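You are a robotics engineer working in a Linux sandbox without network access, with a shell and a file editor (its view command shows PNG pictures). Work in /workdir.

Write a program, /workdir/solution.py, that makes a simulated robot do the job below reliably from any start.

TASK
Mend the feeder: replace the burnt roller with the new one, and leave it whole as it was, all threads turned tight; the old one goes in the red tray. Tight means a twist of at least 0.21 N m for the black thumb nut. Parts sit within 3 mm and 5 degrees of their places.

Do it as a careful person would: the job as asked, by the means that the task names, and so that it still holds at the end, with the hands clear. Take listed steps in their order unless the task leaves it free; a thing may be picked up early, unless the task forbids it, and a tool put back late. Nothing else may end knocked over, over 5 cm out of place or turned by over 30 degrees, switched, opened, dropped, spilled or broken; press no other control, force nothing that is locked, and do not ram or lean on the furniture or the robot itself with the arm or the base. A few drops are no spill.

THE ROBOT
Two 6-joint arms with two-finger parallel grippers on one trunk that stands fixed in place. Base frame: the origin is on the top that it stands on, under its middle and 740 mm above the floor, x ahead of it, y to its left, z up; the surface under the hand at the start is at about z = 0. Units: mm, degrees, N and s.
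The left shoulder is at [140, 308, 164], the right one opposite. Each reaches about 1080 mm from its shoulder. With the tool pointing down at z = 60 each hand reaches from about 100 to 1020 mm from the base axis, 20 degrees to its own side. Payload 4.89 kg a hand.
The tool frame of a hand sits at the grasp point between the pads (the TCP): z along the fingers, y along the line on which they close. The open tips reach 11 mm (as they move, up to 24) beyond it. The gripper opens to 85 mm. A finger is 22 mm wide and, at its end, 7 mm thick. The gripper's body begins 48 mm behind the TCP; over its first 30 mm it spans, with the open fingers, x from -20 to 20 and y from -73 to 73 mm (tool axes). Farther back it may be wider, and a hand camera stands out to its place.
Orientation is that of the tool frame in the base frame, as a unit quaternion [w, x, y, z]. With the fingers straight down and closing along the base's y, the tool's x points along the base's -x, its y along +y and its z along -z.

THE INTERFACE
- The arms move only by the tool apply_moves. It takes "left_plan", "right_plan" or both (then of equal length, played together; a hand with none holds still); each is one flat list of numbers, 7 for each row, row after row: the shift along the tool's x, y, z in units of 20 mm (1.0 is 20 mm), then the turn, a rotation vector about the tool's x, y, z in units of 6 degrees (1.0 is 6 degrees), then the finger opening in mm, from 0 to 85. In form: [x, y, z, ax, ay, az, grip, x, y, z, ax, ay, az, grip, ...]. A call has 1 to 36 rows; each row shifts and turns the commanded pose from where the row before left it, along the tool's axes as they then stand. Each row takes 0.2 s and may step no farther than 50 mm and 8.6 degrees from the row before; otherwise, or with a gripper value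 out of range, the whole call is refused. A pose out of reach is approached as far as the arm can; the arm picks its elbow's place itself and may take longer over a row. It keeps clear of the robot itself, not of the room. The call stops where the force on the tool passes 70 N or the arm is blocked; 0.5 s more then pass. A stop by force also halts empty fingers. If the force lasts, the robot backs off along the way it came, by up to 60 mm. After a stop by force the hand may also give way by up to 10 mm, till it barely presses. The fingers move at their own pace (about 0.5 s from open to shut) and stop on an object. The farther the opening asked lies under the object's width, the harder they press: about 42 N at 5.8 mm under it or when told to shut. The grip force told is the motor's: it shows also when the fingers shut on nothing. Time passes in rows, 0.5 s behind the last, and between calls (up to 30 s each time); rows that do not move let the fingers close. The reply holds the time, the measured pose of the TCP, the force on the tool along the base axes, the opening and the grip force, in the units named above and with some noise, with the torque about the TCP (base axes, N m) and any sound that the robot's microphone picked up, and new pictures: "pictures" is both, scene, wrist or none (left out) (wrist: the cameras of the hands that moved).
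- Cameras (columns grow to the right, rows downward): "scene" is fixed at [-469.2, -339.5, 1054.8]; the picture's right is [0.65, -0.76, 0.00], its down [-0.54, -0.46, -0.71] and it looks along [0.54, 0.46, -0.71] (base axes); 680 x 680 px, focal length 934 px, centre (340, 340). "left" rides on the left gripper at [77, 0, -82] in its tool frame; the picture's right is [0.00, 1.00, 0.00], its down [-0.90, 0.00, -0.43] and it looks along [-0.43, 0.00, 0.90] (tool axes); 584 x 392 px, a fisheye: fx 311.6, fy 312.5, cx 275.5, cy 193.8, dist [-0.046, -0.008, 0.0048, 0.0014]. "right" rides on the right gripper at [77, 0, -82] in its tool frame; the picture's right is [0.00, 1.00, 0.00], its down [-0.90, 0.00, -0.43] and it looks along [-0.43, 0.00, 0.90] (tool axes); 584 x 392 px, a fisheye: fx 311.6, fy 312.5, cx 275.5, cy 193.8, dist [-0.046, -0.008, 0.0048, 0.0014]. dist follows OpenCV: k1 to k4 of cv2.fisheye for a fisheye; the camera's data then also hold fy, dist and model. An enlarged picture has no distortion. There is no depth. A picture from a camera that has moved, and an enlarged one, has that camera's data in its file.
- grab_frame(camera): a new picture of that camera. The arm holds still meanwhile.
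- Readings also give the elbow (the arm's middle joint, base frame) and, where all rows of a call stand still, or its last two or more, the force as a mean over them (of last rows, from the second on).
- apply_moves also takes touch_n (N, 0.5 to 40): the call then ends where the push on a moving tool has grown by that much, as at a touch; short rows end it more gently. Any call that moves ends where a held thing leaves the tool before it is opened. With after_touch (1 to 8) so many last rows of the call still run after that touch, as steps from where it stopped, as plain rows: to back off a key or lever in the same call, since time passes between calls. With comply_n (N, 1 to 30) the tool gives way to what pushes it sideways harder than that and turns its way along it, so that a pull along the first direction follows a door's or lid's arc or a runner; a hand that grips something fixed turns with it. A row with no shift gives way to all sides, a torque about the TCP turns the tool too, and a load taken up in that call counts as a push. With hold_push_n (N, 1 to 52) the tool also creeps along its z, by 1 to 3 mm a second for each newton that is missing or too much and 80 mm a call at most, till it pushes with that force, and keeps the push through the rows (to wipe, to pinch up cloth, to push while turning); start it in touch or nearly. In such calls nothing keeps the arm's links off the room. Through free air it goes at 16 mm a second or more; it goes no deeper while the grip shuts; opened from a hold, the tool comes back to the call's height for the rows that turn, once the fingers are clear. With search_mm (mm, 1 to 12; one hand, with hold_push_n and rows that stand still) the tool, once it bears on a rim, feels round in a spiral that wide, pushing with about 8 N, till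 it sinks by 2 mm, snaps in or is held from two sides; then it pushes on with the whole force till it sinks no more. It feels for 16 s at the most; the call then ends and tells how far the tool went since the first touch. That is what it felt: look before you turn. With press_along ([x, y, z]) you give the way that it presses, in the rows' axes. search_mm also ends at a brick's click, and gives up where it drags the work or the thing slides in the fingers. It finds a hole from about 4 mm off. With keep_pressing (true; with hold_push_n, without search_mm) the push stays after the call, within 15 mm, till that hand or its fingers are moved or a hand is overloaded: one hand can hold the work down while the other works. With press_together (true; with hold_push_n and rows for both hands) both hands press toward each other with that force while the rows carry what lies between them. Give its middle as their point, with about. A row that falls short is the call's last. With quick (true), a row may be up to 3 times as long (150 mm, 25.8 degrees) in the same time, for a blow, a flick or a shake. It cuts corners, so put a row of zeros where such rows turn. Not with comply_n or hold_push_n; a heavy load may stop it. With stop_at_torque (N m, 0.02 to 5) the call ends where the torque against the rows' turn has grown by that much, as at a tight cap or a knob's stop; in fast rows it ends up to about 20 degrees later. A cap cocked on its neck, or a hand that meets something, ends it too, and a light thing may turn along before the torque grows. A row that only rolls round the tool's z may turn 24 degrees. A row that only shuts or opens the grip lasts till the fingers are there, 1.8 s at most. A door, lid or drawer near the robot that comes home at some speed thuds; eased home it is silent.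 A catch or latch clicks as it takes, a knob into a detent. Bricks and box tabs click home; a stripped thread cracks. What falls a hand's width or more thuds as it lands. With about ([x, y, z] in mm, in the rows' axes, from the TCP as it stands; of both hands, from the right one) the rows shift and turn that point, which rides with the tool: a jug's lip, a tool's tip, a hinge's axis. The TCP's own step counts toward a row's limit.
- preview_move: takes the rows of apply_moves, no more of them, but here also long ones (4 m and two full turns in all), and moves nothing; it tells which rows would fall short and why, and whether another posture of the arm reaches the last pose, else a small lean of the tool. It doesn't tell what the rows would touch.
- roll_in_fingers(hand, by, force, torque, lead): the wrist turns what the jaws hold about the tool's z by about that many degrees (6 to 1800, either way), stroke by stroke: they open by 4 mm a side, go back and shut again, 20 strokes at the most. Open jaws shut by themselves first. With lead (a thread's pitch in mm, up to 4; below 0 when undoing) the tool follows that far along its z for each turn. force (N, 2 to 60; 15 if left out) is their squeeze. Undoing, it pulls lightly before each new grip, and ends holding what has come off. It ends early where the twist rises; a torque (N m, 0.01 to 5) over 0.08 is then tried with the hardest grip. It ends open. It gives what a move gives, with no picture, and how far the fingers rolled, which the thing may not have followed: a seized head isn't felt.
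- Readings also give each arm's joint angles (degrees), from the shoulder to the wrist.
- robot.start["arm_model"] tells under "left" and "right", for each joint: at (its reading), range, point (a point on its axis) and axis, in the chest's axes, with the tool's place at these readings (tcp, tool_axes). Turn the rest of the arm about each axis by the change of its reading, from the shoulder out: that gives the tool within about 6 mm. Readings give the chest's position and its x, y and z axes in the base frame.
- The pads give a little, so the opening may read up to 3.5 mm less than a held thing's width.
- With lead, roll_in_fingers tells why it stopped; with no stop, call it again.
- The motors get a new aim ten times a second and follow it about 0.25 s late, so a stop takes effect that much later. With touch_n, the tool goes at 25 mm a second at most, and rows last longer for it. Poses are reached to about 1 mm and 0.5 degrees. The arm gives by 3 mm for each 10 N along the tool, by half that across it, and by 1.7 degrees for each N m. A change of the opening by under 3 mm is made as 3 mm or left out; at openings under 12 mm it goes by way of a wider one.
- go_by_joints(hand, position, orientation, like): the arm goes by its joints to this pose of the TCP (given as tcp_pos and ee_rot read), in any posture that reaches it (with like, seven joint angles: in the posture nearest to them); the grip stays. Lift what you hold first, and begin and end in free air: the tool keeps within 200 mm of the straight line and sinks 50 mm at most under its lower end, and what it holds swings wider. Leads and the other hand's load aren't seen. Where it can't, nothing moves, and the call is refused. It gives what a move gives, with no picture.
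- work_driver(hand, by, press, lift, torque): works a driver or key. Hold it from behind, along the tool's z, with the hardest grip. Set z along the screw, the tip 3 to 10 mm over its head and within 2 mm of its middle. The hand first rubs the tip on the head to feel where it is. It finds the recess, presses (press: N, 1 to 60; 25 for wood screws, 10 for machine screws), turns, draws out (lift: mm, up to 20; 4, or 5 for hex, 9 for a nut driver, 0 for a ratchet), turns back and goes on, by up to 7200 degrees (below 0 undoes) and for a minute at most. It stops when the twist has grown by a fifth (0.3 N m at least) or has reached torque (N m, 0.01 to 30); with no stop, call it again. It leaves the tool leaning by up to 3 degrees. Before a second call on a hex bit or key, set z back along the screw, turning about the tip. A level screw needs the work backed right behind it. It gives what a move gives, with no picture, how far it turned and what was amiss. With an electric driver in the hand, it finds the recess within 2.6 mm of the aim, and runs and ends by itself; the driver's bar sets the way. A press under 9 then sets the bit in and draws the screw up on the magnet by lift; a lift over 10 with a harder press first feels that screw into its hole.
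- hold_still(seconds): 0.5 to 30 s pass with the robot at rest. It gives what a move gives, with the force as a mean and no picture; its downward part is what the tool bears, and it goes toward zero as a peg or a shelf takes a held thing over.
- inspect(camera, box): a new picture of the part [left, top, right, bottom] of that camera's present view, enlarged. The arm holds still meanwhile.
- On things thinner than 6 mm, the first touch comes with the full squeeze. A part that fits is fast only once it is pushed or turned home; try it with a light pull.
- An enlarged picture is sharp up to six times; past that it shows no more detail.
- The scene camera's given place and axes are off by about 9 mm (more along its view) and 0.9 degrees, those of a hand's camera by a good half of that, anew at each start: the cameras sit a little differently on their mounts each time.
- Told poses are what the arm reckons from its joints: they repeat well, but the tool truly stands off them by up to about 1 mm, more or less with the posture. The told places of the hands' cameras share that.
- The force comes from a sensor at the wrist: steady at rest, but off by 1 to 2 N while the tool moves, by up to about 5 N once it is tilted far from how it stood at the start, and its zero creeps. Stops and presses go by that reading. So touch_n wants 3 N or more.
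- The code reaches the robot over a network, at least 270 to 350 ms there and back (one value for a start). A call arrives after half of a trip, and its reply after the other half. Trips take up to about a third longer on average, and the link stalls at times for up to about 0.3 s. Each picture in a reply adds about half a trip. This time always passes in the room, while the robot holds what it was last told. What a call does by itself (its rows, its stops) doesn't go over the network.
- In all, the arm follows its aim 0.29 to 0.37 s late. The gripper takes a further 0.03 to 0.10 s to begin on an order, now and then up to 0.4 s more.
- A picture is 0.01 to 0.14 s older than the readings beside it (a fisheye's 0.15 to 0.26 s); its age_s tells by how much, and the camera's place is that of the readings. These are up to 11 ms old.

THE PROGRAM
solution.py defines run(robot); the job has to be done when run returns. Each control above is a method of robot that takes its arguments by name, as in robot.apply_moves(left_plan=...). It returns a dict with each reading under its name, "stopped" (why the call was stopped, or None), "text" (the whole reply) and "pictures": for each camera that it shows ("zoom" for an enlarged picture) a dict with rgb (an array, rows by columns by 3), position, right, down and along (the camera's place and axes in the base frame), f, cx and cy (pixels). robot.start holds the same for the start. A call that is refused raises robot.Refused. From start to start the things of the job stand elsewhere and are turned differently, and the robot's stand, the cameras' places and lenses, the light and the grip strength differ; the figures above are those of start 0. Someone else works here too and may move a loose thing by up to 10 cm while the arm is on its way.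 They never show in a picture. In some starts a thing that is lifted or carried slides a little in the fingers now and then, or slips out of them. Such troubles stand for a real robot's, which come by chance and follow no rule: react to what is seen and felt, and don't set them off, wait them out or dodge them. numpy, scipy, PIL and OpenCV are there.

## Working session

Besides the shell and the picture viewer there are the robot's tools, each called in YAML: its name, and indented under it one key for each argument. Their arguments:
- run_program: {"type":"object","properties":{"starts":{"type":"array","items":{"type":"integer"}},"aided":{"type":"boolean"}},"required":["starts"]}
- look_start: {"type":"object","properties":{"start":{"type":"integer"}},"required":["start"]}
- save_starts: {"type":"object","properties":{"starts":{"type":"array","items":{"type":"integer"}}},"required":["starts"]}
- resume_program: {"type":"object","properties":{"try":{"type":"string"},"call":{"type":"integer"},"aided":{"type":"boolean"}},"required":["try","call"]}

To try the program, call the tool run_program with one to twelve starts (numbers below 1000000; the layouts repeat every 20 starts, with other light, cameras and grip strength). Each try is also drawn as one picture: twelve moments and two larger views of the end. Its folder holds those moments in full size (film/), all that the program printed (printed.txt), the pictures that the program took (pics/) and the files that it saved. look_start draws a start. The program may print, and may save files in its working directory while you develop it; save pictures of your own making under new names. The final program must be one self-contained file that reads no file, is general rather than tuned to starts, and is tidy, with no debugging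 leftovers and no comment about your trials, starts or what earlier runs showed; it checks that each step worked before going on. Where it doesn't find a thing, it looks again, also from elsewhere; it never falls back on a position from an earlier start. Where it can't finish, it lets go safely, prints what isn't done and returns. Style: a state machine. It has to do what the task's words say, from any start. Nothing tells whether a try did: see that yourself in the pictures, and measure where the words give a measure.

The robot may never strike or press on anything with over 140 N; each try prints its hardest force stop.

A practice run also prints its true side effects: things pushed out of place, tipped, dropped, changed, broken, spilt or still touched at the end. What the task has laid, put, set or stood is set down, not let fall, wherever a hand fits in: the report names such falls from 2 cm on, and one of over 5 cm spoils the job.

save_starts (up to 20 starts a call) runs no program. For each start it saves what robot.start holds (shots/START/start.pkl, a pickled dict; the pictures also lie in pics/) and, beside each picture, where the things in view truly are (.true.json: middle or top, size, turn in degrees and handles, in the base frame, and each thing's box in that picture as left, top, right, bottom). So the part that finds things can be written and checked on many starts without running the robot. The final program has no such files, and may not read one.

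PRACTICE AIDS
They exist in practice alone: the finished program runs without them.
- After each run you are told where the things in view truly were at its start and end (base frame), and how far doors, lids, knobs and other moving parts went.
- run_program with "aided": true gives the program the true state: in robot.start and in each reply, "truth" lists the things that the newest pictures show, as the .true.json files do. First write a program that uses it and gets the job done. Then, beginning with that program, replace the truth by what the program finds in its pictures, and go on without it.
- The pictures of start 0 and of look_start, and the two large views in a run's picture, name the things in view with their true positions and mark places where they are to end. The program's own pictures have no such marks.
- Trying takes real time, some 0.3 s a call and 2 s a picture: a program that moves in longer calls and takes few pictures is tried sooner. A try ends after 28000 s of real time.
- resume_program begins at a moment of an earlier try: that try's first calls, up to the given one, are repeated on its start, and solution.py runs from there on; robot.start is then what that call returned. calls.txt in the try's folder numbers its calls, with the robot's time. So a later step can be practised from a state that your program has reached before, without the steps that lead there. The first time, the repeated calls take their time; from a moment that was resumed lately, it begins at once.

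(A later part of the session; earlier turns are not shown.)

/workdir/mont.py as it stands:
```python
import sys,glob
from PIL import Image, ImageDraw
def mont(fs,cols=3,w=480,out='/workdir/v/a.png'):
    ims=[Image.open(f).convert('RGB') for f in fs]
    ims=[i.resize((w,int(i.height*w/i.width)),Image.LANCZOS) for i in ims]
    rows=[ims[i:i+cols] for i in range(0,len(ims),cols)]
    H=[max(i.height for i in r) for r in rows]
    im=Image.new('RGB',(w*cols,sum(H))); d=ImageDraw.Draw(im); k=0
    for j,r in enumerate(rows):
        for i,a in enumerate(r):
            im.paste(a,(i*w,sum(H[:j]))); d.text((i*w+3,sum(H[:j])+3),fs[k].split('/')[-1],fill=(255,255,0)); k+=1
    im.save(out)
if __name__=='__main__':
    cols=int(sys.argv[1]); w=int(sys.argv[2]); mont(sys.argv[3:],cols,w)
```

```bash
cd /workdir; cat runs/004*/printed.txt | cut -c1-420
```

```text
go t 2.5 [329.6, -59.7, 329.9] yaw 0.0 F [0.6, 0.1, 0.3] T [0.0, 0.1, 0.0] gap 85.2 0.1 None | right joints allow a turn about the tool's z of: [140.0, -210.0]
3.6 [330.1, -59.9, 329.9] [0.0, 0.0, 1.0, 0.0] [35.8, -8.4, 0.0, 100.2, 91.8, 90.0, 35.8] [0.3, 0.3, 0.3] [0.43, 0.26, 0.4] None
4.8 [330.1, -59.9, 330.0] [0.0, 0.0, 1.0, 0.0] [35.8, -8.4, 0.0, 100.2, 91.8, 90.0, 35.8] [0.6, 0.1, 0.6] [0.44, 0.26, 0.4] None
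6.0 [330.1, -59.9, 329.9] [0.0, 0.0, 1.0, 0.0] [35.8, -8.4, 0.0, 100.2, 91.8, 90.0, 35.8] [0.2, 0.3, 0.5] [0.46, 0.25, 0.38] None
7.1 [330.1, -59.9, 330.0] [0.0, 0.0, 1.0, 0.0] [35.8, -8.4, 0.0, 100.2, 91.8, 90.0, 35.8] [0.5, 0.3, 0.5] [0.44, 0.28, 0.39] None
still [330.1, -59.9, 330.0] [0.0, 0.0, 1.0, 0.0]
still [330.1, -59.9, 330.0] [0.0, 0.0, 1.0, 0.0]
11.2 [329.3, 1.2, 330.5] [0.0, 0.0, 1.0, -0.001] [41.9, -1.3, 0.0, 93.7, 92.3, 90.1, 41.9] [0.1, 0.2, -0.1] None None
12.5 [329.5, -59.8, 329.6] [0.0, 0.0, 1.0, 0.002] [35.8, -8.5, 0.0, 100.4, 91.9, 89.8, 35.8] [0.5, -0.3, 0.8] None None
13.9 [329.6, 1.3, 330.0] [0.0, 0.0, 1.0, -0.001] [41.9, -1.3, 0.0, 93.7, 92.3, 90.1, 41.9] [0.0, -0.2, 0.2] None None
15.2 [330.0, -59.6, 330.4] [0.0, 0.0, 1.0, 0.002] [35.7, -8.5, 0.0, 100.3, 91.9, 89.8, 35.8] [-0.2, 0.2, 0.4] None None
16.5 [329.7, 1.0, 329.5] [0.0, 0.0, 1.0, -0.001] [41.9, -1.3, 0.0, 93.8, 92.4, 90.1, 41.9] [0.3, -0.4, 0.4] None None
17.9 [330.2, -59.6, 330.1] [0.0, 0.0, 1.0, 0.002] [35.7, -8.4, 0.0, 100.2, 91.9, 89.8, 35.7] [-0.1, 0.5, 0.9] None None
19.1 [330.1, -59.5, 329.7] [0.0, 0.0, 1.0, 0.0] [35.9, -8.4, 0.0, 100.2, 91.8, 90.0, 35.9] [0.1, 0.4, 1.0] None None
20.2 [329.6, -58.6, 329.7] [0.0, 0.0, 1.0, 0.0] [36.0, -8.3, 0.0, 100.1, 91.9, 90.0, 36.0] [0.0, 0.0, 0.6] None None
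21.4 [329.6, -58.7, 329.7] [0.0, 0.0, 1.0, 0.0] [36.0, -8.3, 0.0, 100.1, 91.9, 90.0, 36.0] [0.1, 0.1, 0.7] None None
22.5 [329.6, -58.6, 329.7] [0.0, 0.0, 1.0, 0.0] [36.0, -8.3, 0.0, 100.1, 91.9, 90.0, 36.0] [0.2, 0.2, 0.5] None None
24.2 [330.0, 1.8, 330.1] [0.0, 0.0, 1.0, 0.0] [41.8, -1.2, 0.0, 93.7, 92.5, 90.0, 41.8] [0.7, -0.6, 0.3] [0.35, 0.23, 0.63] None
26.0 [329.8, -57.6, 329.5] [0.0, 0.0, 1.0, 0.0] [36.1, -8.2, 0.0, 100.1, 91.9, 90.0, 36.1] [0.1, 0.5, 0.1] [0.13, -0.18, -0.08] None
27.8 [329.5, 1.9, 330.1] [0.0, 0.0, 1.0, 0.0] [41.9, -1.3, 0.0, 93.7, 92.5, 90.0, 41.9] [0.0, -0.5, 0.9] [-0.02, 0.39, 0.9] None
29.5 [329.2, -58.2, 330.0] [0.0, 0.0, 1.0, 0.0] [36.0, -8.3, 0.0, 100.1, 91.8, 90.0, 36.1] [0.1, 0.2, 0.1] [0.0, -0.25, 0.01] None
dict_keys(['stopped', 'text', 'every row is in reach', 'pictures']) every row is in reach
dict_keys(['stopped', 'text', 'every row is in reach', 'pictures']) every row is in reach
{'stopped': None, 'text': "right hand would fall short: row 1 (row 1: the arm would meet the robot's body; short by 5.0 mm and 0.0 degrees; no clear posture reaches the last pose from here; it does with the tool turned by [-11.0, 11.0, 0.0] degrees about the base axes)", 'right hand would fall short': "row 1 (row 1: the arm would meet the robot's body; short by 5.0 mm and 0.0 degrees; no clear posture reaches the las
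dict_keys(['stopped', 'text', 'taken', 'pictures']) taken
go t 34.1 [401.4, -100.3, 59.5] yaw -0.0 F [0.2, 0.2, 0.5] T [-0.04, 0.03, 0.02] gap 85.2 0.0 None | right joints allow a turn about the tool's z of: [140.0, -200.0]
go t 35.9 [399.4, -99.7, 32.4] yaw -0.0 F [-0.2, 0.4, 0.7] T [-0.07, -0.03, 0.02] gap 85.2 0.0 None | right joints allow a turn about the tool's z of: [140.0, -200.0]
go t 41.8 [399.9, -99.6, 10.6] yaw -0.0 F [-0.3, -0.2, 0.9] T [0.03, -0.01, 0.03] gap 85.2 0.1 stopped in row 26 (right hand): the force on the tool changed by as much as was asked; the commanded pose now lies on the row's line, as far along as the tool got | right joints allow a turn about the tool's z of: [140.0, -200.0] / stopped in row 26 (right hand): the force on the tool changed by as much as was asked; the co
hold_still t 43.1 [399.9, -99.6, 10.6] yaw -0.0 F [-0.1, -0.2, 0.7] T [0.02, 0.01, 0.02] gap 85.2 0.1 None | 
go t 44.9 [399.0, -100.0, 32.1] yaw -0.0 F [0.2, 0.3, 0.1] T [-0.04, 0.03, 0.0] gap 60.0 0.1 None | right joints allow a turn about the tool's z of: [140.0, -200.0]
go t 48.8 [399.6, -99.8, 18.9] yaw -0.0 F [-0.3, 0.4, 1.3] T [-0.07, -0.04, 0.02] gap 60.0 0.1 stopped in row 15 (right hand): the force on the tool changed by as much as was asked; the commanded pose now lies on the row's line, as far along as the tool got | right joints allow a turn about the tool's z of: [140.0, -200.0] / stopped in row 15 (right hand): the force on the tool changed by as much as was asked; the co
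hold_still t 50.1 [399.6, -99.8, 18.9] yaw -0.0 F [-0.4, 0.4, 1.4] T [-0.05, -0.05, 0.01] gap 60.0 0.0 None | 
go t 51.9 [399.6, -100.2, 32.3] yaw -0.0 F [0.0, 0.1, 0.1] T [-0.02, 0.0, 0.0] gap 43.2 0.2 None | right joints allow a turn about the tool's z of: [140.0, -200.0]
go t 55.1 [399.9, -100.1, 21.9] yaw -0.0 F [0.0, 1.0, 1.2] T [-0.14, 0.01, 0.02] gap 43.2 0.1 stopped in row 12 (right hand): the force on the tool changed by as much as was asked; the commanded pose now lies on the row's line, as far along as the tool got | right joints allow a turn about the tool's z of: [140.0, -200.0] / stopped in row 12 (right hand): the force on the tool changed by as much as was asked; the com
hold_still t 56.5 [399.9, -100.1, 21.9] yaw -0.0 F [0.1, 1.0, 0.8] T [-0.14, 0.02, 0.01] gap 43.2 0.1 None | 
go t 58.2 [399.7, -100.2, 31.9] yaw -0.0 F [-0.2, 0.5, -0.1] T [-0.06, -0.01, 0.01] gap 34.0 0.1 None | right joints allow a turn about the tool's z of: [140.0, -200.0]
go t 61.3 [399.8, -100.1, 23.1] yaw -0.0 F [-0.3, 0.5, 1.4] T [-0.08, -0.04, 0.01] gap 34.0 0.0 stopped in row 11 (right hand): the force on the tool changed by as much as was asked; the commanded pose now lies on the row's line, as far along as the tool got | right joints allow a turn about the tool's z of: [140.0, -200.0] / stopped in row 11 (right hand): the force on the tool changed by as much as was asked; the c
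hold_still t 62.6 [399.8, -100.0, 23.1] yaw -0.0 F [-0.4, 0.7, 1.0] T [-0.1, -0.06, 0.02] gap 34.0 0.1 None | 
go t 64.4 [399.8, -100.1, 32.2] yaw -0.0 F [-0.1, -0.2, 0.1] T [0.03, -0.01, 0.0] gap 29.2 0.1 None | right joints allow a turn about the tool's z of: [140.0, -200.0]
go t 67.4 [400.2, -99.9, 23.5] yaw -0.0 F [-0.3, 0.3, 0.8] T [-0.05, -0.05, 0.01] gap 29.2 0.1 stopped in row 11 (right hand): the force on the tool changed by as much as was asked; the commanded pose now lies on the row's line, as far along as the tool got | right joints allow a turn about the tool's z of: [140.0, -200.0] / stopped in row 11 (right hand): the force on the tool changed by as much as was asked; the co
hold_still t 68.7 [400.2, -99.9, 23.5] yaw -0.0 F [-0.3, 0.2, 0.7] T [-0.04, -0.03, 0.01] gap 29.2 0.0 None | 
go t 70.5 [399.8, -100.1, 31.6] yaw -0.0 F [-0.4, 0.2, -0.2] T [-0.03, -0.05, 0.01] gap 22.0 0.0 None | right joints allow a turn about the tool's z of: [140.0, -200.0]
go t 73.4 [400.1, -99.9, 23.9] yaw -0.0 F [-0.1, 0.1, 1.1] T [-0.02, -0.02, 0.02] gap 22.0 0.0 stopped in row 10 (right hand): the force on the tool changed by as much as was asked; the commanded pose now lies on the row's line, as far along as the tool got | right joints allow a turn about the tool's z of: [140.0, -200.0] / stopped in row 10 (right hand): the force on the tool changed by as much as was asked; the co
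hold_still t 74.7 [400.1, -99.9, 23.9] yaw -0.0 F [-0.2, 0.0, 0.9] T [-0.01, -0.02, 0.02] gap 22.0 0.0 None | 
go t 76.5 [400.0, -100.1, 32.4] yaw -0.0 F [0.5, 0.2, 0.4] T [-0.03, 0.09, 0.0] gap 0.0 27.3 None | right joints allow a turn about the tool's z of: [140.0, -200.0]
go t 79.4 [400.2, -100.0, 24.0] yaw -0.0 F [-0.1, 0.2, 1.4] T [-0.02, -0.04, 0.02] gap 0.0 27.3 stopped in row 10 (right hand): the force on the tool changed by as much as was asked; the commanded pose now lies on the row's line, as far along as the tool got | right joints allow a turn about the tool's z of: [140.0, -200.0] / stopped in row 10 (right hand): the force on the tool changed by as much as was asked; the c
hold_still t 80.7 [400.2, -100.0, 24.0] yaw -0.0 F [-0.2, 0.1, 1.5] T [-0.01, -0.02, 0.01] gap 0.0 27.0 None | 
```

```bash
cd /workdir; cat > xlib.py <<'EOF'
import numpy as np, math, pickle, os, time
from scipy.spatial.transform import Rotation as Rot
def qmat(q): return Rot.from_quat([q[1],q[2],q[3],q[0]]).as_matrix()
def down(yaw):
    return Rot.from_euler('z',yaw,degrees=True).as_matrix()@np.diag([-1.,1,-1])
def log(*a):
    with open('log.txt','a') as f: print(*a,file=f)
class X:
    def __init__(s,robot):
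        s.r=robot; s.last=robot.start; s.g={h:min(85,robot.start[h+'_finger_gap']) for h in('left','right')}
        s.c={h:s.pose(h) for h in s.g}; s.n=0; s.t0=time.time()
    def pose(s,h): return np.array(s.last[h+'_tcp_pos']),qmat(s.last[h+'_ee_rot'])
    def yaw(s,h):
        R=s.c[h][1]; return np.degrees(np.arctan2(-R[1,0],-R[0,0]))
    def rows(s,h,p,R,grip,step=30,turn=8):
        p0,R0=s.c[h]; p=np.array(p,float)
        rv=Rot.from_matrix(R0.T@R).as_rotvec()
        n=max(1,math.ceil(np.linalg.norm(p-p0)/step),math.ceil(np.degrees(np.linalg.norm(rv))/turn))
        out=[];Rc=R0
        for i in range(n):
            out.append([*(Rc.T@(p-p0)/n/20),*(np.degrees(rv)/n/6),grip]); Rc=Rc@Rot.from_rotvec(rv/n).as_matrix()
        return out
    def show(s,h,tag=''):
        r=s.last; R=qmat(r[h+'_ee_rot'])
        log(tag,'t%.0f/%.0f'%(r['time'],time.time()-s.t0),r[h+'_tcp_pos'],'y%.1f'%np.degrees(np.arctan2(-R[1,0],-R[0,0])),'F',r[h+'_force'],'T',r[h+'_torque'],'g',r[h+'_finger_gap'],r[h+'_finger_force'],'|',' / '.join(l[:150] for l in r['text'].split('\n') if l and not l.startswith(('left_','right_','time','chest','right joints allow','left joints allow'))))
    def play(s,h,rows,tag='',**k):
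        for i in range(0,len(rows),36):
            s.last=s.r.apply_moves(**{h+'_plan':[float(x) for r in rows[i:i+36] for x in r]},**k)
            if s.last['stopped']: break
        p,R=s.c[h]
        for r in rows:
            p=p+R@np.array(r[:3])*20; R=R@Rot.from_rotvec(np.radians(np.array(r[3:6])*6)).as_matrix()
        s.c[h]=(p,R); s.g[h]=rows[-1][6]
        if s.last['stopped'] or 'hold_push_n' in k or 'comply_n' in k: s.sync(h)
        if tag is not None: s.show(h,tag)
        return s.last
    def sync(s,h):
        p,R=s.pose(h); F=np.array(s.last[h+'_force']); s.c[h]=(p-F*np.array([.15,.15,.3]),R)
    def go(s,h,p,yaw=None,grip=None,step=30,tag='go',hold=0,**k):
        if grip is not None: s.g[h]=grip
        if yaw is None: yaw=s.yaw(h)
        return s.play(h,s.rows(h,p,down(yaw),s.g[h],step)+[[0]*6+[s.g[h]]]*hold,tag,**k)
    def z(s,h,z,**k):
        p=s.c[h][0].copy(); p[2]=z; return s.go(h,p,**k)
    def grip(s,h,g,n=1,**k):
        return s.play(h,[[0.]*6+[g]]*n,'grip',**k)
    def call(s,h,name,**k):
        s.last=getattr(s.r,name)(**k); s.show(h,name)
        if name!='hold_still': s.sync(h); s.g[h]=min(85,s.last[h+'_finger_gap'])
        return s.last
    def shot(s,h,name,box=None):
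        r=s.r.inspect(camera=h,box=box) if box else s.r.grab_frame(camera=h)
        p=r['pictures']['zoom' if box else h]
        pickle.dump(dict(pic=p,state={k:v for k,v in s.last.items() if k!='pictures'},truth=r.get('truth')),open(name+'.pkl','wb'))
        from PIL import Image
        Image.fromarray(p['rgb']).save('s_'+name+'.png')
        return r
EOF
cat > solution.py <<'EOF'
import sys; sys.path.insert(0,'/workdir')
from xlib import *
HB=[195,200,355,360]
def run(robot):
    x=X(robot); h='right'
    x.go(h,[330,-60,330],0)
    for k,y in enumerate((-42,142)):
        x.go(h,[270,y,170],0,grip=45)
        x.go(h,[270,y,117.7],0,step=15)
        if k==0:
            x.grip(h,20)
            for i in range(4):
                r=x.call(h,'roll_in_fingers',hand=h,by=-1800,lead=-1.25,force=30)
                if r['right_finger_force']>5: break
            x.g[h]=20
        else:
            x.go(h,[270,y,117.7],-90)
            for i in range(16):
                x.grip(h,20)
                x.play(h,[[0,0,-1.25/16/20,0,0,-22.5/6,20]]*12,'turn')
                x.play(h,[[0,0,-2/20,0,0,0,20]]+[[0]*6+[20]]*2,'pull')
                F=x.last['right_force'][2]
                if F>-2.5: break
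                x.play(h,[[0,0,2/20,0,0,0,20],[0]*6+[38],[0]*6+[38]]+[[0,0,0,0,0,22.5/6,38]]*12,None)
        x.shot(h,f'nut{k}_off',HB)
        x.z(h,150,step=8); x.call(h,'hold_still',seconds=0.5)
        x.go(h,[270,y,150],90); x.go(h,[270,y,150],0)
        x.shot(h,f'nut{k}_up',HB)
        x.go(h,[390,150+60*k,150],0)
        x.z(h,36); x.z(h,15,step=1,touch_n=4); x.grip(h,45); x.shot(h,f'nut{k}_down',HB); x.z(h,170)
EOF
```

```text
(no output)
```

run_program:
  starts: [13]
  aided: true

```text
start 13: the program ran to its end; ended at 334 s after 69 calls; force stops 0; side effects: none; picture: runs/005_start13/film.png
truly, at the start (base frame, mm): metal drive roller middle [270.0, 72.0, 42.0], turned -90.0 degrees; new roller middle [141.0, 56.0, 24.0], turned 6.0 degrees; bridge bar middle [270.0, 50.0, 83.0], turned -90.0 degrees; orange guard middle [270.0, 50.0, 100.0], turned -90.0 degrees; black thumb nut middle [270.0, 142.0, 100.0], turned -90.0 degrees; black thumb nut middle [270.0, -42.0, 100.0], turned -90.0 degrees; burnt roller middle [270.0, 28.0, 42.0], turned -90.0 degrees; scrap top [296.0, -214.0, 4.0], turned -83.0 degrees; leaflet middle [603.0, -22.0, 133.0], turned -106.0 degrees; red tray middle [296.0, -214.0, 18.0], turned -83.0 degrees
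truly, at the end (base frame, mm): metal drive roller middle [270.0, 72.0, 42.0], turned -90.0 degrees; new roller middle [141.0, 56.0, 24.0], turned 6.0 degrees; bridge bar middle [270.0, 50.0, 83.0], turned -90.0 degrees; orange guard middle [270.0, 50.0, 100.0], turned -90.0 degrees; black thumb nut middle [390.0, 210.0, 9.0], turned -1.0 degrees; black thumb nut middle [390.0, 151.0, 9.0], turned 92.0 degrees; burnt roller middle [270.0, 28.0, 42.0], turned -90.0 degrees; scrap top [296.0, -214.0, 4.0], turned -83.0 degrees; leaflet middle [603.0, -22.0, 133.0], turned -106.0 degrees
```

```bash
cd /workdir; ls runs/005*; cat runs/005*/log.txt | cut -c1-260; tail -1 runs/005*/calls.txt
```

```text
calls.txt
film
film.png
log.txt
nut0_down.pkl
nut0_off.pkl
nut0_up.pkl
nut1_down.pkl
nut1_off.pkl
nut1_up.pkl
pics
printed.txt
s_nut0_down.png
s_nut0_off.png
s_nut0_up.png
s_nut1_down.png
s_nut1_off.png
s_nut1_up.png
solution.py
go t2/2 [329.6, -59.7, 329.9] y0.0 F [0.6, 0.1, 0.3] T [0.0, 0.1, 0.0] g 85.2 0.1 | 
go t5/3 [269.0, -41.1, 169.5] y-0.0 F [0.0, 0.1, 0.8] T [-0.01, 0.01, 0.02] g 45.2 0.1 | 
go t6/5 [269.7, -41.1, 117.8] y-0.0 F [-0.1, 0.0, 0.7] T [0.0, -0.01, 0.0] g 45.2 0.1 | 
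grip t8/8 [269.9, -42.0, 118.0] y-0.0 F [-0.6, -2.7, 1.3] T [-0.15, -0.02, -0.01] g 29.2 28.1 | 
roll_in_fingers t75/93 [270.1, -42.2, 121.9] y-170.6 F [0.1, 0.4, 1.0] T [-0.06, 0.04, 0.01] g 44.4 0.1 | fingers rolled: -910.0 / strokes: 6
roll_in_fingers t138/180 [269.4, -42.1, 124.7] y-170.6 F [0.0, 0.3, 0.6] T [-0.05, 0.01, 0.01] g 44.4 0.0 | fingers rolled: -720.0 / strokes: 5
roll_in_fingers t185/224 [270.2, -41.9, 130.9] y-170.6 F [0.0, -0.5, 0.1] T [0.07, 0.02, 0.0] g 29.2 34.4 | fingers rolled: -540.0 / strokes: 4 / stopped: it has come off its thread and is still held
go t187/229 [270.2, -42.1, 150.2] y-170.6 F [0.5, -0.2, -0.5] T [0.03, 0.07, 0.0] g 29.2 34.7 | 
hold_still t189/230 [270.2, -42.1, 150.1] y-170.6 F [0.5, -0.1, -0.5] T [0.03, 0.08, -0.01] g 29.2 35.3 | 
go t192/235 [270.1, -42.2, 149.9] y90.1 F [0.2, -0.3, 0.2] T [0.03, 0.04, 0.0] g 29.2 34.8 | 
go t196/239 [270.1, -42.2, 150.1] y0.1 F [-0.3, -0.4, 0.4] T [0.05, -0.03, 0.0] g 29.2 34.6 | 
go t199/246 [389.7, 150.9, 150.2] y0.2 F [0.5, -0.6, -0.1] T [0.09, 0.08, 0.01] g 29.2 34.6 | 
go t201/248 [389.5, 150.4, 36.1] y0.2 F [0.2, -0.2, 1.0] T [0.03, 0.03, 0.02] g 29.2 34.6 | 
go t204/253 [389.7, 150.5, 27.7] y0.2 F [-0.4, -0.2, 1.3] T [0.01, -0.04, 0.01] g 29.2 34.7 | stopped in row 12 (right hand): the force on the tool changed by as much as was asked; the commanded pose now lies on the row's line, as far along as 
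grip t206/255 [389.7, 150.5, 27.6] y0.2 F [-0.4, 0.1, 0.8] T [-0.03, -0.05, 0.01] g 45.2 0.1 | 
go t208/261 [389.7, 150.5, 170.4] y0.2 F [0.5, 0.0, -0.6] T [0.0, 0.09, 0.0] g 45.2 0.0 | 
go t210/264 [270.0, 141.4, 170.5] y0.2 F [0.1, -0.1, 0.5] T [0.02, 0.03, 0.0] g 45.2 0.1 | 
go t212/266 [270.2, 142.4, 118.3] y-0.3 F [0.2, -0.3, 0.6] T [0.03, 0.03, 0.02] g 45.2 0.1 | 
go t216/269 [270.2, 142.4, 118.3] y-90.2 F [-0.4, -0.2, 1.1] T [0.04, -0.06, 0.01] g 45.2 0.1 | 
grip t217/272 [270.2, 142.4, 118.4] y-90.2 F [-0.5, -0.1, 1.4] T [0.03, -0.09, 0.01] g 29.2 28.3 | 
turn t220/281 [270.6, 142.0, 119.0] y180.0 F [0.7, 0.6, 0.2] T [-0.08, 0.11, -0.02] g 29.2 28.3 | 
pull t222/285 [270.6, 142.0, 119.0] y180.0 F [1.0, 0.7, -5.9] T [-0.01, 0.09, 0.02] g 29.2 27.6 | 
grip t228/294 [270.2, 142.0, 119.0] y-90.2 F [-0.2, -0.4, 1.3] T [0.06, -0.01, 0.0] g 29.2 34.7 | 
turn t232/304 [270.0, 142.0, 120.2] y-180.0 F [-0.3, 0.1, -0.7] T [0.01, -0.04, 0.03] g 29.2 34.7 | 
pull t234/307 [270.0, 142.0, 120.2] y-180.0 F [0.0, 0.6, -7.2] T [0.01, -0.06, 0.03] g 29.2 34.1 | 
grip t240/314 [270.0, 142.2, 120.7] y-90.2 F [-0.6, 0.1, 0.6] T [-0.01, 0.02, 0.0] g 29.2 28.4 | 
turn t244/319 [270.3, 141.9, 121.6] y179.8 F [0.3, 0.4, 0.2] T [0.01, -0.01, -0.04] g 29.2 28.2 | 
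pull t245/321 [270.3, 141.9, 121.6] y179.8 F [0.3, 0.5, -6.0] T [0.04, 0.0, 0.01] g 29.2 28.1 | 
grip t252/327 [270.1, 142.0, 121.6] y-90.2 F [-0.3, 0.3, 0.0] T [-0.03, -0.03, 0.0] g 29.2 34.4 | 
turn t256/334 [270.1, 141.9, 122.5] y179.9 F [0.0, 0.0, -1.2] T [0.04, -0.01, 0.01] g 29.2 34.5 | 
pull t257/335 [270.1, 141.9, 122.5] y179.9 F [0.5, 0.6, -7.4] T [0.04, 0.0, 0.01] g 29.2 34.5 | 
grip t264/341 [270.0, 142.2, 122.9] y-90.0 F [-0.4, 0.1, 0.2] T [0.01, -0.01, 0.01] g 29.2 28.1 | 
turn t267/345 [270.6, 142.0, 123.9] y179.8 F [0.1, 0.3, 0.3] T [0.05, -0.02, -0.03] g 29.2 28.2 | 
pull t269/348 [270.6, 142.0, 124.0] y179.7 F [0.0, 0.5, -6.0] T [0.04, -0.05, 0.03] g 29.2 28.5 | 
grip t274/356 [270.1, 141.8, 124.7] y-90.4 F [-1.5, 0.0, 0.5] T [0.03, 0.05, -0.01] g 29.2 27.8 | 
turn t278/362 [270.4, 141.9, 125.4] y179.8 F [-0.2, 0.6, -0.1] T [-0.03, -0.04, -0.03] g 29.2 28.2 | 
pull t280/366 [270.4, 141.9, 125.5] y179.7 F [-0.3, 0.7, -6.7] T [-0.03, -0.06, 0.01] g 29.2 34.3 | 
grip t285/373 [270.3, 142.2, 125.6] y-90.1 F [-1.6, -0.4, 0.6] T [0.09, -0.02, 0.01] g 29.2 28.0 | 
turn t288/381 [270.4, 141.8, 126.4] y179.9 F [0.0, 0.6, 0.9] T [-0.04, -0.01, -0.03] g 29.2 28.1 | 
pull t290/384 [270.4, 141.8, 126.4] y179.8 F [0.4, 0.7, -5.5] T [0.01, -0.01, 0.01] g 29.2 28.1 | 
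grip t296/393 [270.2, 142.0, 126.6] y-90.2 F [0.5, -0.4, -0.1] T [0.05, 0.09, 0.0] g 29.2 34.3 | 
turn t300/398 [270.4, 141.7, 127.7] y179.9 F [0.5, 0.6, 0.0] T [-0.05, 0.06, -0.03] g 29.2 34.8 | 
pull t301/401 [270.4, 141.7, 127.7] y179.9 F [0.6, 0.9, -6.7] T [-0.03, 0.03, 0.01] g 29.2 34.6 | 
grip t307/408 [270.2, 141.9, 127.7] y-90.2 F [-1.1, -0.4, 0.6] T [0.07, -0.1, 0.0] g 29.2 28.4 | 
turn t310/415 [270.0, 142.0, 128.7] y179.8 F [0.5, 0.2, 0.2] T [-0.04, 0.08, 0.0] g 29.2 27.9 | 
pull t312/418 [270.1, 142.0, 130.8] y179.7 F [-0.3, 0.2, -0.3] T [-0.03, -0.04, 0.0] g 29.2 28.4 | 
go t314/425 [270.2, 141.9, 152.8] y179.7 F [0.0, 0.0, -1.3] T [-0.01, 0.01, 0.0] g 29.2 28.1 | 
hold_still t315/428 [270.2, 141.9, 152.7] y179.7 F [0.0, -0.1, -1.2] T [0.01, 0.0, -0.01] g 29.2 28.2 | 
go t319/435 [270.2, 141.9, 152.5] y90.0 F [-0.3, -0.9, -0.6] T [0.12, -0.03, -0.01] g 29.2 28.3 | 
go t322/444 [270.3, 142.1, 152.8] y0.0 F [-0.2, -0.1, 0.4] T [0.02, -0.03, -0.01] g 29.2 27.9 | 
go t325/454 [390.7, 209.8, 152.2] y0.1 F [-0.7, 0.4, -0.1] T [-0.05, -0.1, 0.01] g 29.2 28.0 | 
go t327/458 [390.0, 209.8, 38.3] y0.1 F [0.0, 0.3, 0.7] T [-0.03, 0.01, 0.01] g 29.2 28.2 | 
go t330/466 [390.1, 209.6, 29.2] y0.1 F [0.0, -0.2, 0.9] T [0.07, 0.02, 0.0] g 29.2 28.2 | stopped in row 13 (right hand): the force on the tool changed by as much as was asked; the commanded pose now lies on the row's line, as far along as 
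grip t332/469 [390.1, 209.6, 29.1] y0.1 F [0.0, -0.2, 0.4] T [0.03, 0.02, 0.01] g 45.2 0.0 | 
go t334/475 [389.8, 209.3, 170.4] y-0.3 F [0.0, -0.1, 0.0] T [0.01, 0.0, -0.01] g 45.2 0.1 | 
69 334.3 s apply_moves
```

```bash
cd /workdir; cat > solution.py <<'EOF'
import sys; sys.path.insert(0,'/workdir')
from xlib import *
HB=[195,200,355,360]
WB=[165,170,385,390]
def box(x,h,P,r):
    p,R=x.pose(h); c=p+R@np.array([77,0,-82.]); d=R.T@(np.array(P,float)-c)
    X=d[1]; Y=d@[-.902,0,-.431]; Z=d@[-.431,0,.902]; rr=np.hypot(X,Y); th=np.arctan2(rr,Z); td=th*(1-.046*th**2)
    u,v=275.5+311.6*td*X/rr,193.8+312*td*Y/rr; w=max(30,311*r/np.linalg.norm(d))
    return [int(max(0,u-w)),int(max(0,v-w)),int(min(584,u+w)),int(min(392,v+w))]
def run(robot):
    x=X(robot); h='right'
    def view(name,P,r): x.shot(h,name,box(x,h,P,r))
    def park(P,yaw,z0,g,name):
        x.go(h,[P[0],P[1],x.c[h][0][2]],yaw); x.z(h,z0+6); x.z(h,z0-6,step=1.5,touch_n=4); x.grip(h,g); x.z(h,z0+40); view(name+'_parked',[P[0],P[1],10],50); x.z(h,170)
    x.go(h,[270,50,190],90,grip=62,hold=2); x.shot(h,'guard_full')
    view('guard_A',[270,-42,95],25); view('guard_B',[270,142,95],25)
    x.z(h,118); x.grip(h,30); x.shot(h,'guard_held0')
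    x.z(h,140,step=3); x.call(h,'hold_still',seconds=0.5); x.shot(h,'guard_held'); x.z(h,160)
    park([380,10],90,30,62,'guard')
    x.go(h,[270,50,170],90,grip=40,hold=2); x.shot(h,'bar_full'); view('caps',[270,50,95],45)
    for k,y in enumerate((27.75,72.25)):
        x.go(h,[270,y,150],90,grip=38); x.z(h,114); x.grip(h,0); x.shot(h,f'cap{k}_held0',HB)
        for i in range(6): x.z(h,116+2*i,step=2,hold=1,tag='pull')
        x.z(h,150); x.shot(h,f'cap{k}_held',HB)
        park([[390,275],[330,260]][k],0,26,38,f'cap{k}')
    x.go(h,[270,50,160],90,grip=52,hold=2); view('bar_mid',[270,50,90],45); view('bar_A',[270,-42,95],25)
    x.z(h,103); x.grip(h,20); x.shot(h,'bar_held0')
    x.z(h,130,step=3); x.call(h,'hold_still',seconds=0.5); x.shot(h,'bar_held'); x.z(h,160)
    park([445,10],90,25,50,'bar')
    x.go(h,[270,50,170],0,grip=60,hold=2); x.shot(h,'open_full');view('open_mid',[270,50,80],50); view('open_A',[270,-42,90],25)
    x.go(h,[270,27.75,150],90,grip=40); x.z(h,92); x.grip(h,10); x.shot(h,'collar_held0',HB)
    x.z(h,135,step=5); x.shot(h,'collar_held',HB);x.z(h,160)
    park([270,250],0,26,40,'collar')
    x.go(h,[270,27.75,150],90,grip=62); x.z(h,66); x.grip(h,30); x.shot(h,'roller_held0',WB)
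    x.z(h,160,step=8); x.call(h,'hold_still',seconds=0.5); x.shot(h,'roller_held',WB); x.z(h,180)
    x.go(h,[296,-214,180],97); x.z(h,60); x.z(h,44,step=1.5,touch_n=4); x.grip(h,58); x.z(h,170)
    x.go(h,[270,30,170],0,grip=60,hold=2); x.shot(h,'bare_full');view('bare_mid',[270,40,60],60); view('bare_top',[270,28,95],20)
EOF
```

```text
(no output)
```

resume_program:
  try: "005_start13"
  call: 69
  aided: true

```text
start 13: the program ran to its end; ended at 508 s after 111 calls; force stops 1, the hardest at 76 N; side effects: none; picture: runs/006_start13/film.png
truly, at the start (base frame, mm): metal drive roller middle [270.0, 72.0, 42.0], turned -90.0 degrees; new roller middle [141.0, 56.0, 24.0], turned 6.0 degrees; bridge bar middle [270.0, 50.0, 83.0], turned -90.0 degrees; orange guard middle [270.0, 50.0, 100.0], turned -90.0 degrees; black thumb nut middle [270.0, 142.0, 100.0], turned -90.0 degrees; black thumb nut middle [270.0, -42.0, 100.0], turned -90.0 degrees; burnt roller middle [270.0, 28.0, 42.0], turned -90.0 degrees; scrap top [296.0, -214.0, 4.0], turned -83.0 degrees; leaflet middle [603.0, -22.0, 133.0], turned -106.0 degrees; red tray middle [296.0, -214.0, 18.0], turned -83.0 degrees
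truly, at the end (base frame, mm): metal drive roller middle [270.0, 72.0, 42.0], turned -90.0 degrees; new roller middle [141.0, 56.0, 24.0], turned 6.0 degrees; brass collar middle [270.0, 72.0, 72.0], turned -90.0 degrees; brass collar middle [270.0, 250.0, 6.0], turned -180.0 degrees; bridge bar middle [444.0, 9.0, 5.0], turned -90.0 degrees; orange guard middle [381.0, 11.0, 12.0], turned -90.0 degrees; blue shaft cap middle [444.0, 31.0, 17.0], turned -90.0 degrees; blue shaft cap middle [367.0, 237.0, 7.0], turned -165.0 degrees; black thumb nut middle [394.0, 203.0, 9.0], turned -1.0 degrees; black thumb nut middle [390.0, 151.0, 9.0], turned 92.0 degrees; burnt roller middle [296.0, -214.0, 28.0], turned -83.0 degrees; scrap top [296.0, -214.0, 4.0], turned -83.0 degrees; red tray middle [296.0, -214.0, 18.0], turned -83.0 degrees; leaflet middle [603.0, -22.0, 133.0], turned -106.0 degrees
```

```bash
cd /workdir; cat runs/006*/log.txt | grep -v "^go.*| $" | cut -c1-150; tail -1 runs/006*/calls.txt
```

```text
grip t344/18 [270.2, 50.1, 117.1] y90.2 F [0.1, 0.0, 0.5] T [0.05, 0.02, 0.0] g 43.6 35.0 | 
hold_still t348/30 [270.4, 50.1, 138.3] y90.2 F [0.2, 0.2, -1.1] T [-0.02, 0.05, -0.01] g 43.6 34.4 | 
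go t356/45 [381.0, 11.4, 29.2] y90.2 F [-0.6, 0.0, 1.5] T [0.27, -0.06, 0.05] g 43.6 34.7 | stopped in row 7 (right hand): the force on the tool chang
grip t357/47 [381.0, 11.4, 29.2] y90.2 F [0.0, 0.1, 1.0] T [0.0, 0.01, 0.01] g 61.6 0.1 | 
grip t369/70 [269.6, 26.7, 114.0] y90.2 F [0.6, 0.0, 0.7] T [0.03, -0.06, 0.0] g 22.0 34.5 | heard: pop
pull t372/76 [269.6, 26.7, 115.9] y90.2 F [-0.3, 0.0, -0.6] T [0.03, -0.11, -0.01] g 22.0 34.7 | 
pull t373/79 [269.6, 26.7, 117.8] y90.2 F [-0.6, -0.3, -0.2] T [0.06, -0.08, 0.0] g 22.0 34.8 | 
pull t374/81 [269.7, 26.9, 119.9] y90.2 F [-0.3, -0.5, -0.7] T [0.06, -0.03, 0.0] g 22.0 34.8 | 
pull t376/83 [269.7, 27.0, 121.8] y90.2 F [-0.1, -0.3, -0.6] T [0.04, -0.03, 0.0] g 22.0 35.0 | 
pull t377/86 [269.7, 26.9, 123.8] y90.2 F [-0.4, 0.0, -0.2] T [0.01, -0.06, -0.01] g 22.0 34.8 | 
pull t378/88 [269.4, 26.8, 125.8] y90.2 F [0.1, 0.4, -0.4] T [-0.06, 0.02, 0.0] g 22.0 34.6 | 
go t383/100 [367.4, 232.0, 150.6] y15.6 F [-0.3, -0.7, 0.1] T [0.1, -0.04, 0.0] g 22.0 35.3 | right hand out of reach, approached as far as the arm ca
go t387/106 [367.0, 236.2, 38.3] y15.6 F [-0.2, 1.3, 0.3] T [-0.14, 0.0, 0.0] g 22.0 34.7 | stopped in row 3 (right hand): the force on the tool chang
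grip t388/109 [366.8, 236.9, 38.9] y15.6 F [-0.1, 0.2, 0.1] T [-0.02, -0.01, -0.01] g 38.0 0.1 | 
go t392/116 [366.4, 236.3, 111.6] y15.6 F [0.3, -0.1, -0.4] T [0.02, 0.06, -0.01] g 38.0 0.1 | right hand out of reach, approached as far as the arm c
go t394/119 [315.2, 148.3, 101.2] y59.9 F [1.4, 3.7, -0.2] T [-0.02, -0.02, -0.1] g 38.0 0.3 | heard: pop / stops so far: 1, the hardest at 76 N / sto
go t395/121 [315.3, 147.5, 114.4] y60.4 F [-0.4, -0.5, 0.4] T [0.08, -0.04, -0.01] g 38.0 0.2 | stops so far: 1, the hardest at 76 N
grip t397/123 [315.4, 147.8, 114.4] y60.3 F [-0.2, -0.4, 0.1] T [0.07, -0.01, -0.01] g 0.0 28.0 | stops so far: 1, the hardest at 76 N
pull t399/128 [315.4, 147.6, 116.3] y60.3 F [-0.6, -0.1, 0.0] T [0.02, -0.07, -0.01] g 0.0 28.5 | stops so far: 1, the hardest at 76 N
pull t400/130 [315.2, 147.8, 118.1] y60.3 F [-0.4, 0.2, -0.2] T [-0.03, -0.03, 0.0] g 0.0 27.5 | stops so far: 1, the hardest at 76 N
pull t402/131 [315.3, 147.6, 120.4] y60.3 F [-0.5, -0.3, 0.0] T [0.06, -0.05, 0.0] g 0.0 27.8 | stops so far: 1, the hardest at 76 N
pull t403/133 [315.2, 147.9, 122.4] y60.3 F [-0.3, 0.0, 0.5] T [0.0, -0.01, -0.01] g 0.0 28.0 | stops so far: 1, the hardest at 76 N
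pull t405/135 [315.2, 147.8, 124.3] y60.3 F [-0.1, -0.4, 0.0] T [0.06, 0.0, -0.01] g 0.0 27.6 | stops so far: 1, the hardest at 76 N
pull t406/136 [315.4, 147.7, 126.2] y60.3 F [-0.3, -0.6, -0.3] T [0.1, -0.02, -0.01] g 0.0 27.8 | stops so far: 1, the hardest at 76 N
go t407/137 [315.6, 148.7, 150.3] y60.3 F [0.3, -0.1, -0.4] T [0.02, 0.06, -0.01] g 0.0 28.3 | stops so far: 1, the hardest at 76 N
go t411/145 [329.8, 260.8, 149.3] y0.6 F [-0.5, -0.6, -0.1] T [0.09, -0.06, 0.01] g 0.0 28.1 | stops so far: 1, the hardest at 76 N
go t412/147 [328.4, 260.4, 31.5] y0.7 F [-0.1, 0.2, 0.5] T [-0.01, 0.0, 0.0] g 0.0 28.2 | stops so far: 1, the hardest at 76 N
go t415/149 [328.6, 260.1, 23.9] y0.7 F [-0.2, -0.3, 0.5] T [0.03, -0.01, 0.01] g 0.0 27.9 | stops so far: 1, the hardest at 76 N / stopped in row 8 (
grip t416/150 [328.6, 260.1, 23.9] y0.7 F [0.1, -0.3, 0.1] T [0.04, 0.02, 0.0] g 38.0 0.2 | stops so far: 1, the hardest at 76 N
go t418/152 [328.3, 259.8, 66.2] y0.7 F [-0.5, 0.0, -0.4] T [0.0, -0.05, -0.01] g 38.0 0.0 | stops so far: 1, the hardest at 76 N
go t420/157 [329.0, 260.3, 170.0] y0.7 F [0.2, -0.1, -0.2] T [0.02, 0.04, -0.01] g 38.0 0.1 | stops so far: 1, the hardest at 76 N
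go t424/161 [269.0, 50.3, 160.3] y89.7 F [-0.2, 0.6, 0.2] T [-0.1, -0.01, -0.01] g 52.0 0.1 | stops so far: 1, the hardest at 76 N
go t427/169 [269.1, 50.8, 103.9] y89.6 F [-0.6, -0.2, 0.9] T [0.04, -0.07, -0.01] g 52.0 0.1 | stops so far: 1, the hardest at 76 N
grip t428/171 [269.5, 50.9, 104.3] y89.7 F [2.5, 0.5, 0.6] T [-0.19, -0.01, 0.12] g 34.0 35.0 | stops so far: 1, the hardest at 76 N
go t432/181 [269.2, 50.3, 130.2] y89.7 F [0.6, 0.9, -2.5] T [-0.07, -0.03, 0.01] g 34.0 34.5 | stops so far: 1, the hardest at 76 N
hold_still t434/183 [269.2, 50.3, 130.3] y89.7 F [0.2, 0.4, -2.3] T [-0.05, -0.01, -0.03] g 34.0 34.6 | stops so far: 1, the hardest at 76 N
go t436/188 [269.0, 50.0, 160.3] y89.7 F [-0.5, -0.2, -1.9] T [0.03, -0.06, 0.0] g 34.0 35.1 | stops so far: 1, the hardest at 76 N
go t438/193 [444.0, 9.4, 160.8] y89.7 F [-0.7, -0.1, -1.5] T [0.01, -0.09, 0.0] g 34.0 34.3 | stops so far: 1, the hardest at 76 N
go t440/197 [443.3, 9.0, 31.3] y89.7 F [0.1, -0.6, -1.5] T [0.08, 0.03, 0.0] g 34.0 34.8 | stops so far: 1, the hardest at 76 N
go t442/200 [444.0, 9.7, 26.5] y89.7 F [-0.1, -0.4, -2.0] T [0.05, 0.01, 0.01] g 34.0 35.1 | stops so far: 1, the hardest at 76 N / stopped in row 7 (
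grip t443/203 [444.0, 9.8, 26.7] y89.7 F [0.0, -0.3, -0.2] T [0.03, 0.02, 0.01] g 50.4 0.0 | stops so far: 1, the hardest at 76 N
go t444/204 [443.9, 9.5, 64.3] y89.7 F [-0.2, -0.2, -0.1] T [0.03, -0.01, 0.0] g 50.4 0.0 | stops so far: 1, the hardest at 76 N
go t447/209 [443.4, 9.0, 169.0] y89.7 F [0.3, -0.3, -0.3] T [0.04, 0.07, -0.01] g 50.4 0.1 | stops so far: 1, the hardest at 76 N
go t451/213 [269.9, 49.8, 169.0] y0.1 F [0.3, 0.0, 0.2] T [0.0, 0.06, 0.0] g 60.4 0.1 | stops so far: 1, the hardest at 76 N
go t457/226 [270.3, 27.5, 149.0] y89.8 F [0.1, 0.2, 0.2] T [-0.03, 0.03, 0.01] g 40.4 0.1 | stops so far: 1, the hardest at 76 N
go t458/228 [269.6, 27.3, 90.3] y89.8 F [0.3, 0.0, 1.3] T [-0.01, 0.06, 0.0] g 40.4 0.0 | stops so far: 1, the hardest at 76 N
grip t460/231 [269.8, 27.4, 90.8] y89.8 F [-0.7, 0.1, 1.5] T [-0.02, -0.03, 0.01] g 24.0 34.9 | stops so far: 1, the hardest at 76 N
go t463/238 [269.5, 27.2, 133.6] y89.8 F [0.2, 0.1, -0.1] T [0.0, 0.05, 0.0] g 24.0 35.1 | stops so far: 1, the hardest at 76 N
go t465/244 [269.4, 27.1, 159.0] y89.8 F [-0.1, -0.3, -0.8] T [0.05, 0.01, 0.0] g 24.0 34.5 | stops so far: 1, the hardest at 76 N
go t469/250 [269.6, 249.9, 158.4] y0.0 F [0.1, -0.7, -0.5] T [0.1, 0.04, 0.0] g 24.0 35.4 | stops so far: 1, the hardest at 76 N
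go t471/253 [269.7, 249.7, 30.6] y0.1 F [0.0, -0.5, -0.2] T [0.07, 0.02, 0.01] g 24.0 34.8 | stops so far: 1, the hardest at 76 N
go t473/257 [269.9, 249.8, 24.7] y0.1 F [0.2, -0.3, 1.0] T [0.03, 0.04, 0.01] g 24.0 34.8 | stops so far: 1, the hardest at 76 N / stopped in row 8 (r
grip t474/259 [269.9, 249.8, 24.6] y0.1 F [0.0, -0.5, 0.6] T [0.07, 0.04, 0.01] g 40.0 0.0 | stops so far: 1, the hardest at 76 N
go t476/261 [270.0, 249.6, 66.2] y0.1 F [0.1, -0.4, 0.4] T [0.06, 0.02, -0.01] g 40.0 0.0 | stops so far: 1, the hardest at 76 N
go t478/266 [269.1, 249.7, 170.3] y0.1 F [0.3, -0.5, -0.2] T [0.07, 0.07, 0.0] g 40.0 0.0 | stops so far: 1, the hardest at 76 N
go t482/270 [269.4, 27.6, 150.5] y90.0 F [-0.3, -0.4, 0.6] T [0.05, -0.01, 0.01] g 62.0 0.0 | stops so far: 1, the hardest at 76 N
go t483/271 [270.3, 27.2, 66.5] y89.9 F [-0.2, 0.1, 0.6] T [-0.02, 0.0, 0.0] g 62.0 0.0 | stops so far: 1, the hardest at 76 N
grip t485/273 [270.1, 27.0, 66.7] y89.9 F [-0.9, -1.4, 2.0] T [0.07, 0.03, 0.01] g 42.8 34.9 | stops so far: 1, the hardest at 76 N
go t489/282 [269.5, 27.4, 159.8] y89.9 F [-0.4, -0.5, -1.0] T [0.08, -0.03, -0.01] g 42.8 34.8 | stops so far: 1, the hardest at 76 N
hold_still t490/284 [269.5, 27.4, 159.7] y89.9 F [-0.2, -0.1, -1.0] T [0.03, 0.0, -0.01] g 42.8 34.9 | stops so far: 1, the hardest at 76 N
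go t492/290 [269.4, 27.1, 180.1] y89.9 F [0.3, 0.7, -1.7] T [-0.09, 0.07, -0.01] g 42.8 34.9 | stops so far: 1, the hardest at 76 N
go t495/294 [294.5, -213.9, 180.0] y96.9 F [0.1, -0.2, -1.3] T [0.03, 0.06, 0.02] g 42.8 34.7 | stops so far: 1, the hardest at 76 N
go t497/297 [295.0, -214.6, 60.8] y96.9 F [-0.1, 0.3, -1.1] T [-0.05, 0.01, 0.01] g 42.8 35.3 | stops so far: 1, the hardest at 76 N
go t499/300 [295.7, -214.8, 52.6] y96.9 F [-0.5, 0.1, 1.0] T [-0.01, 0.0, 0.01] g 42.8 34.9 | stops so far: 1, the hardest at 76 N / stopped in row 7 
grip t501/302 [295.7, -214.8, 52.5] y96.9 F [-0.3, 0.2, 0.6] T [-0.04, -0.02, 0.01] g 58.4 0.1 | stops so far: 1, the hardest at 76 N
go t502/303 [296.0, -214.4, 170.2] y96.9 F [0.2, 0.1, -0.3] T [-0.02, 0.06, 0.0] g 58.4 0.0 | stops so far: 1, the hardest at 76 N
go t506/307 [270.2, 30.3, 170.1] y0.3 F [-0.1, -0.7, 0.8] T [0.1, 0.01, 0.0] g 61.2 0.1 | stops so far: 1, the hardest at 76 N
180 508.2 s inspect
```

```bash
cd /workdir/runs/006*; python3 ../../mont.py 4 390 s_guard_full.png s_guard_held.png s_bar_full.png s_bar_held.png s_guard_A.png s_guard_B.png s_guard_parked.png s_caps.png s_cap0_held0.png s_cap0_held.png s_bar_mid.png s_bar_A.png s_open_mid.png s_open_A.png s_collar_held.png s_collar_parked.png s_roller_held.png s_bare_mid.png s_bare_top.png s_bar_parked.png
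```

```text
(no output)
```

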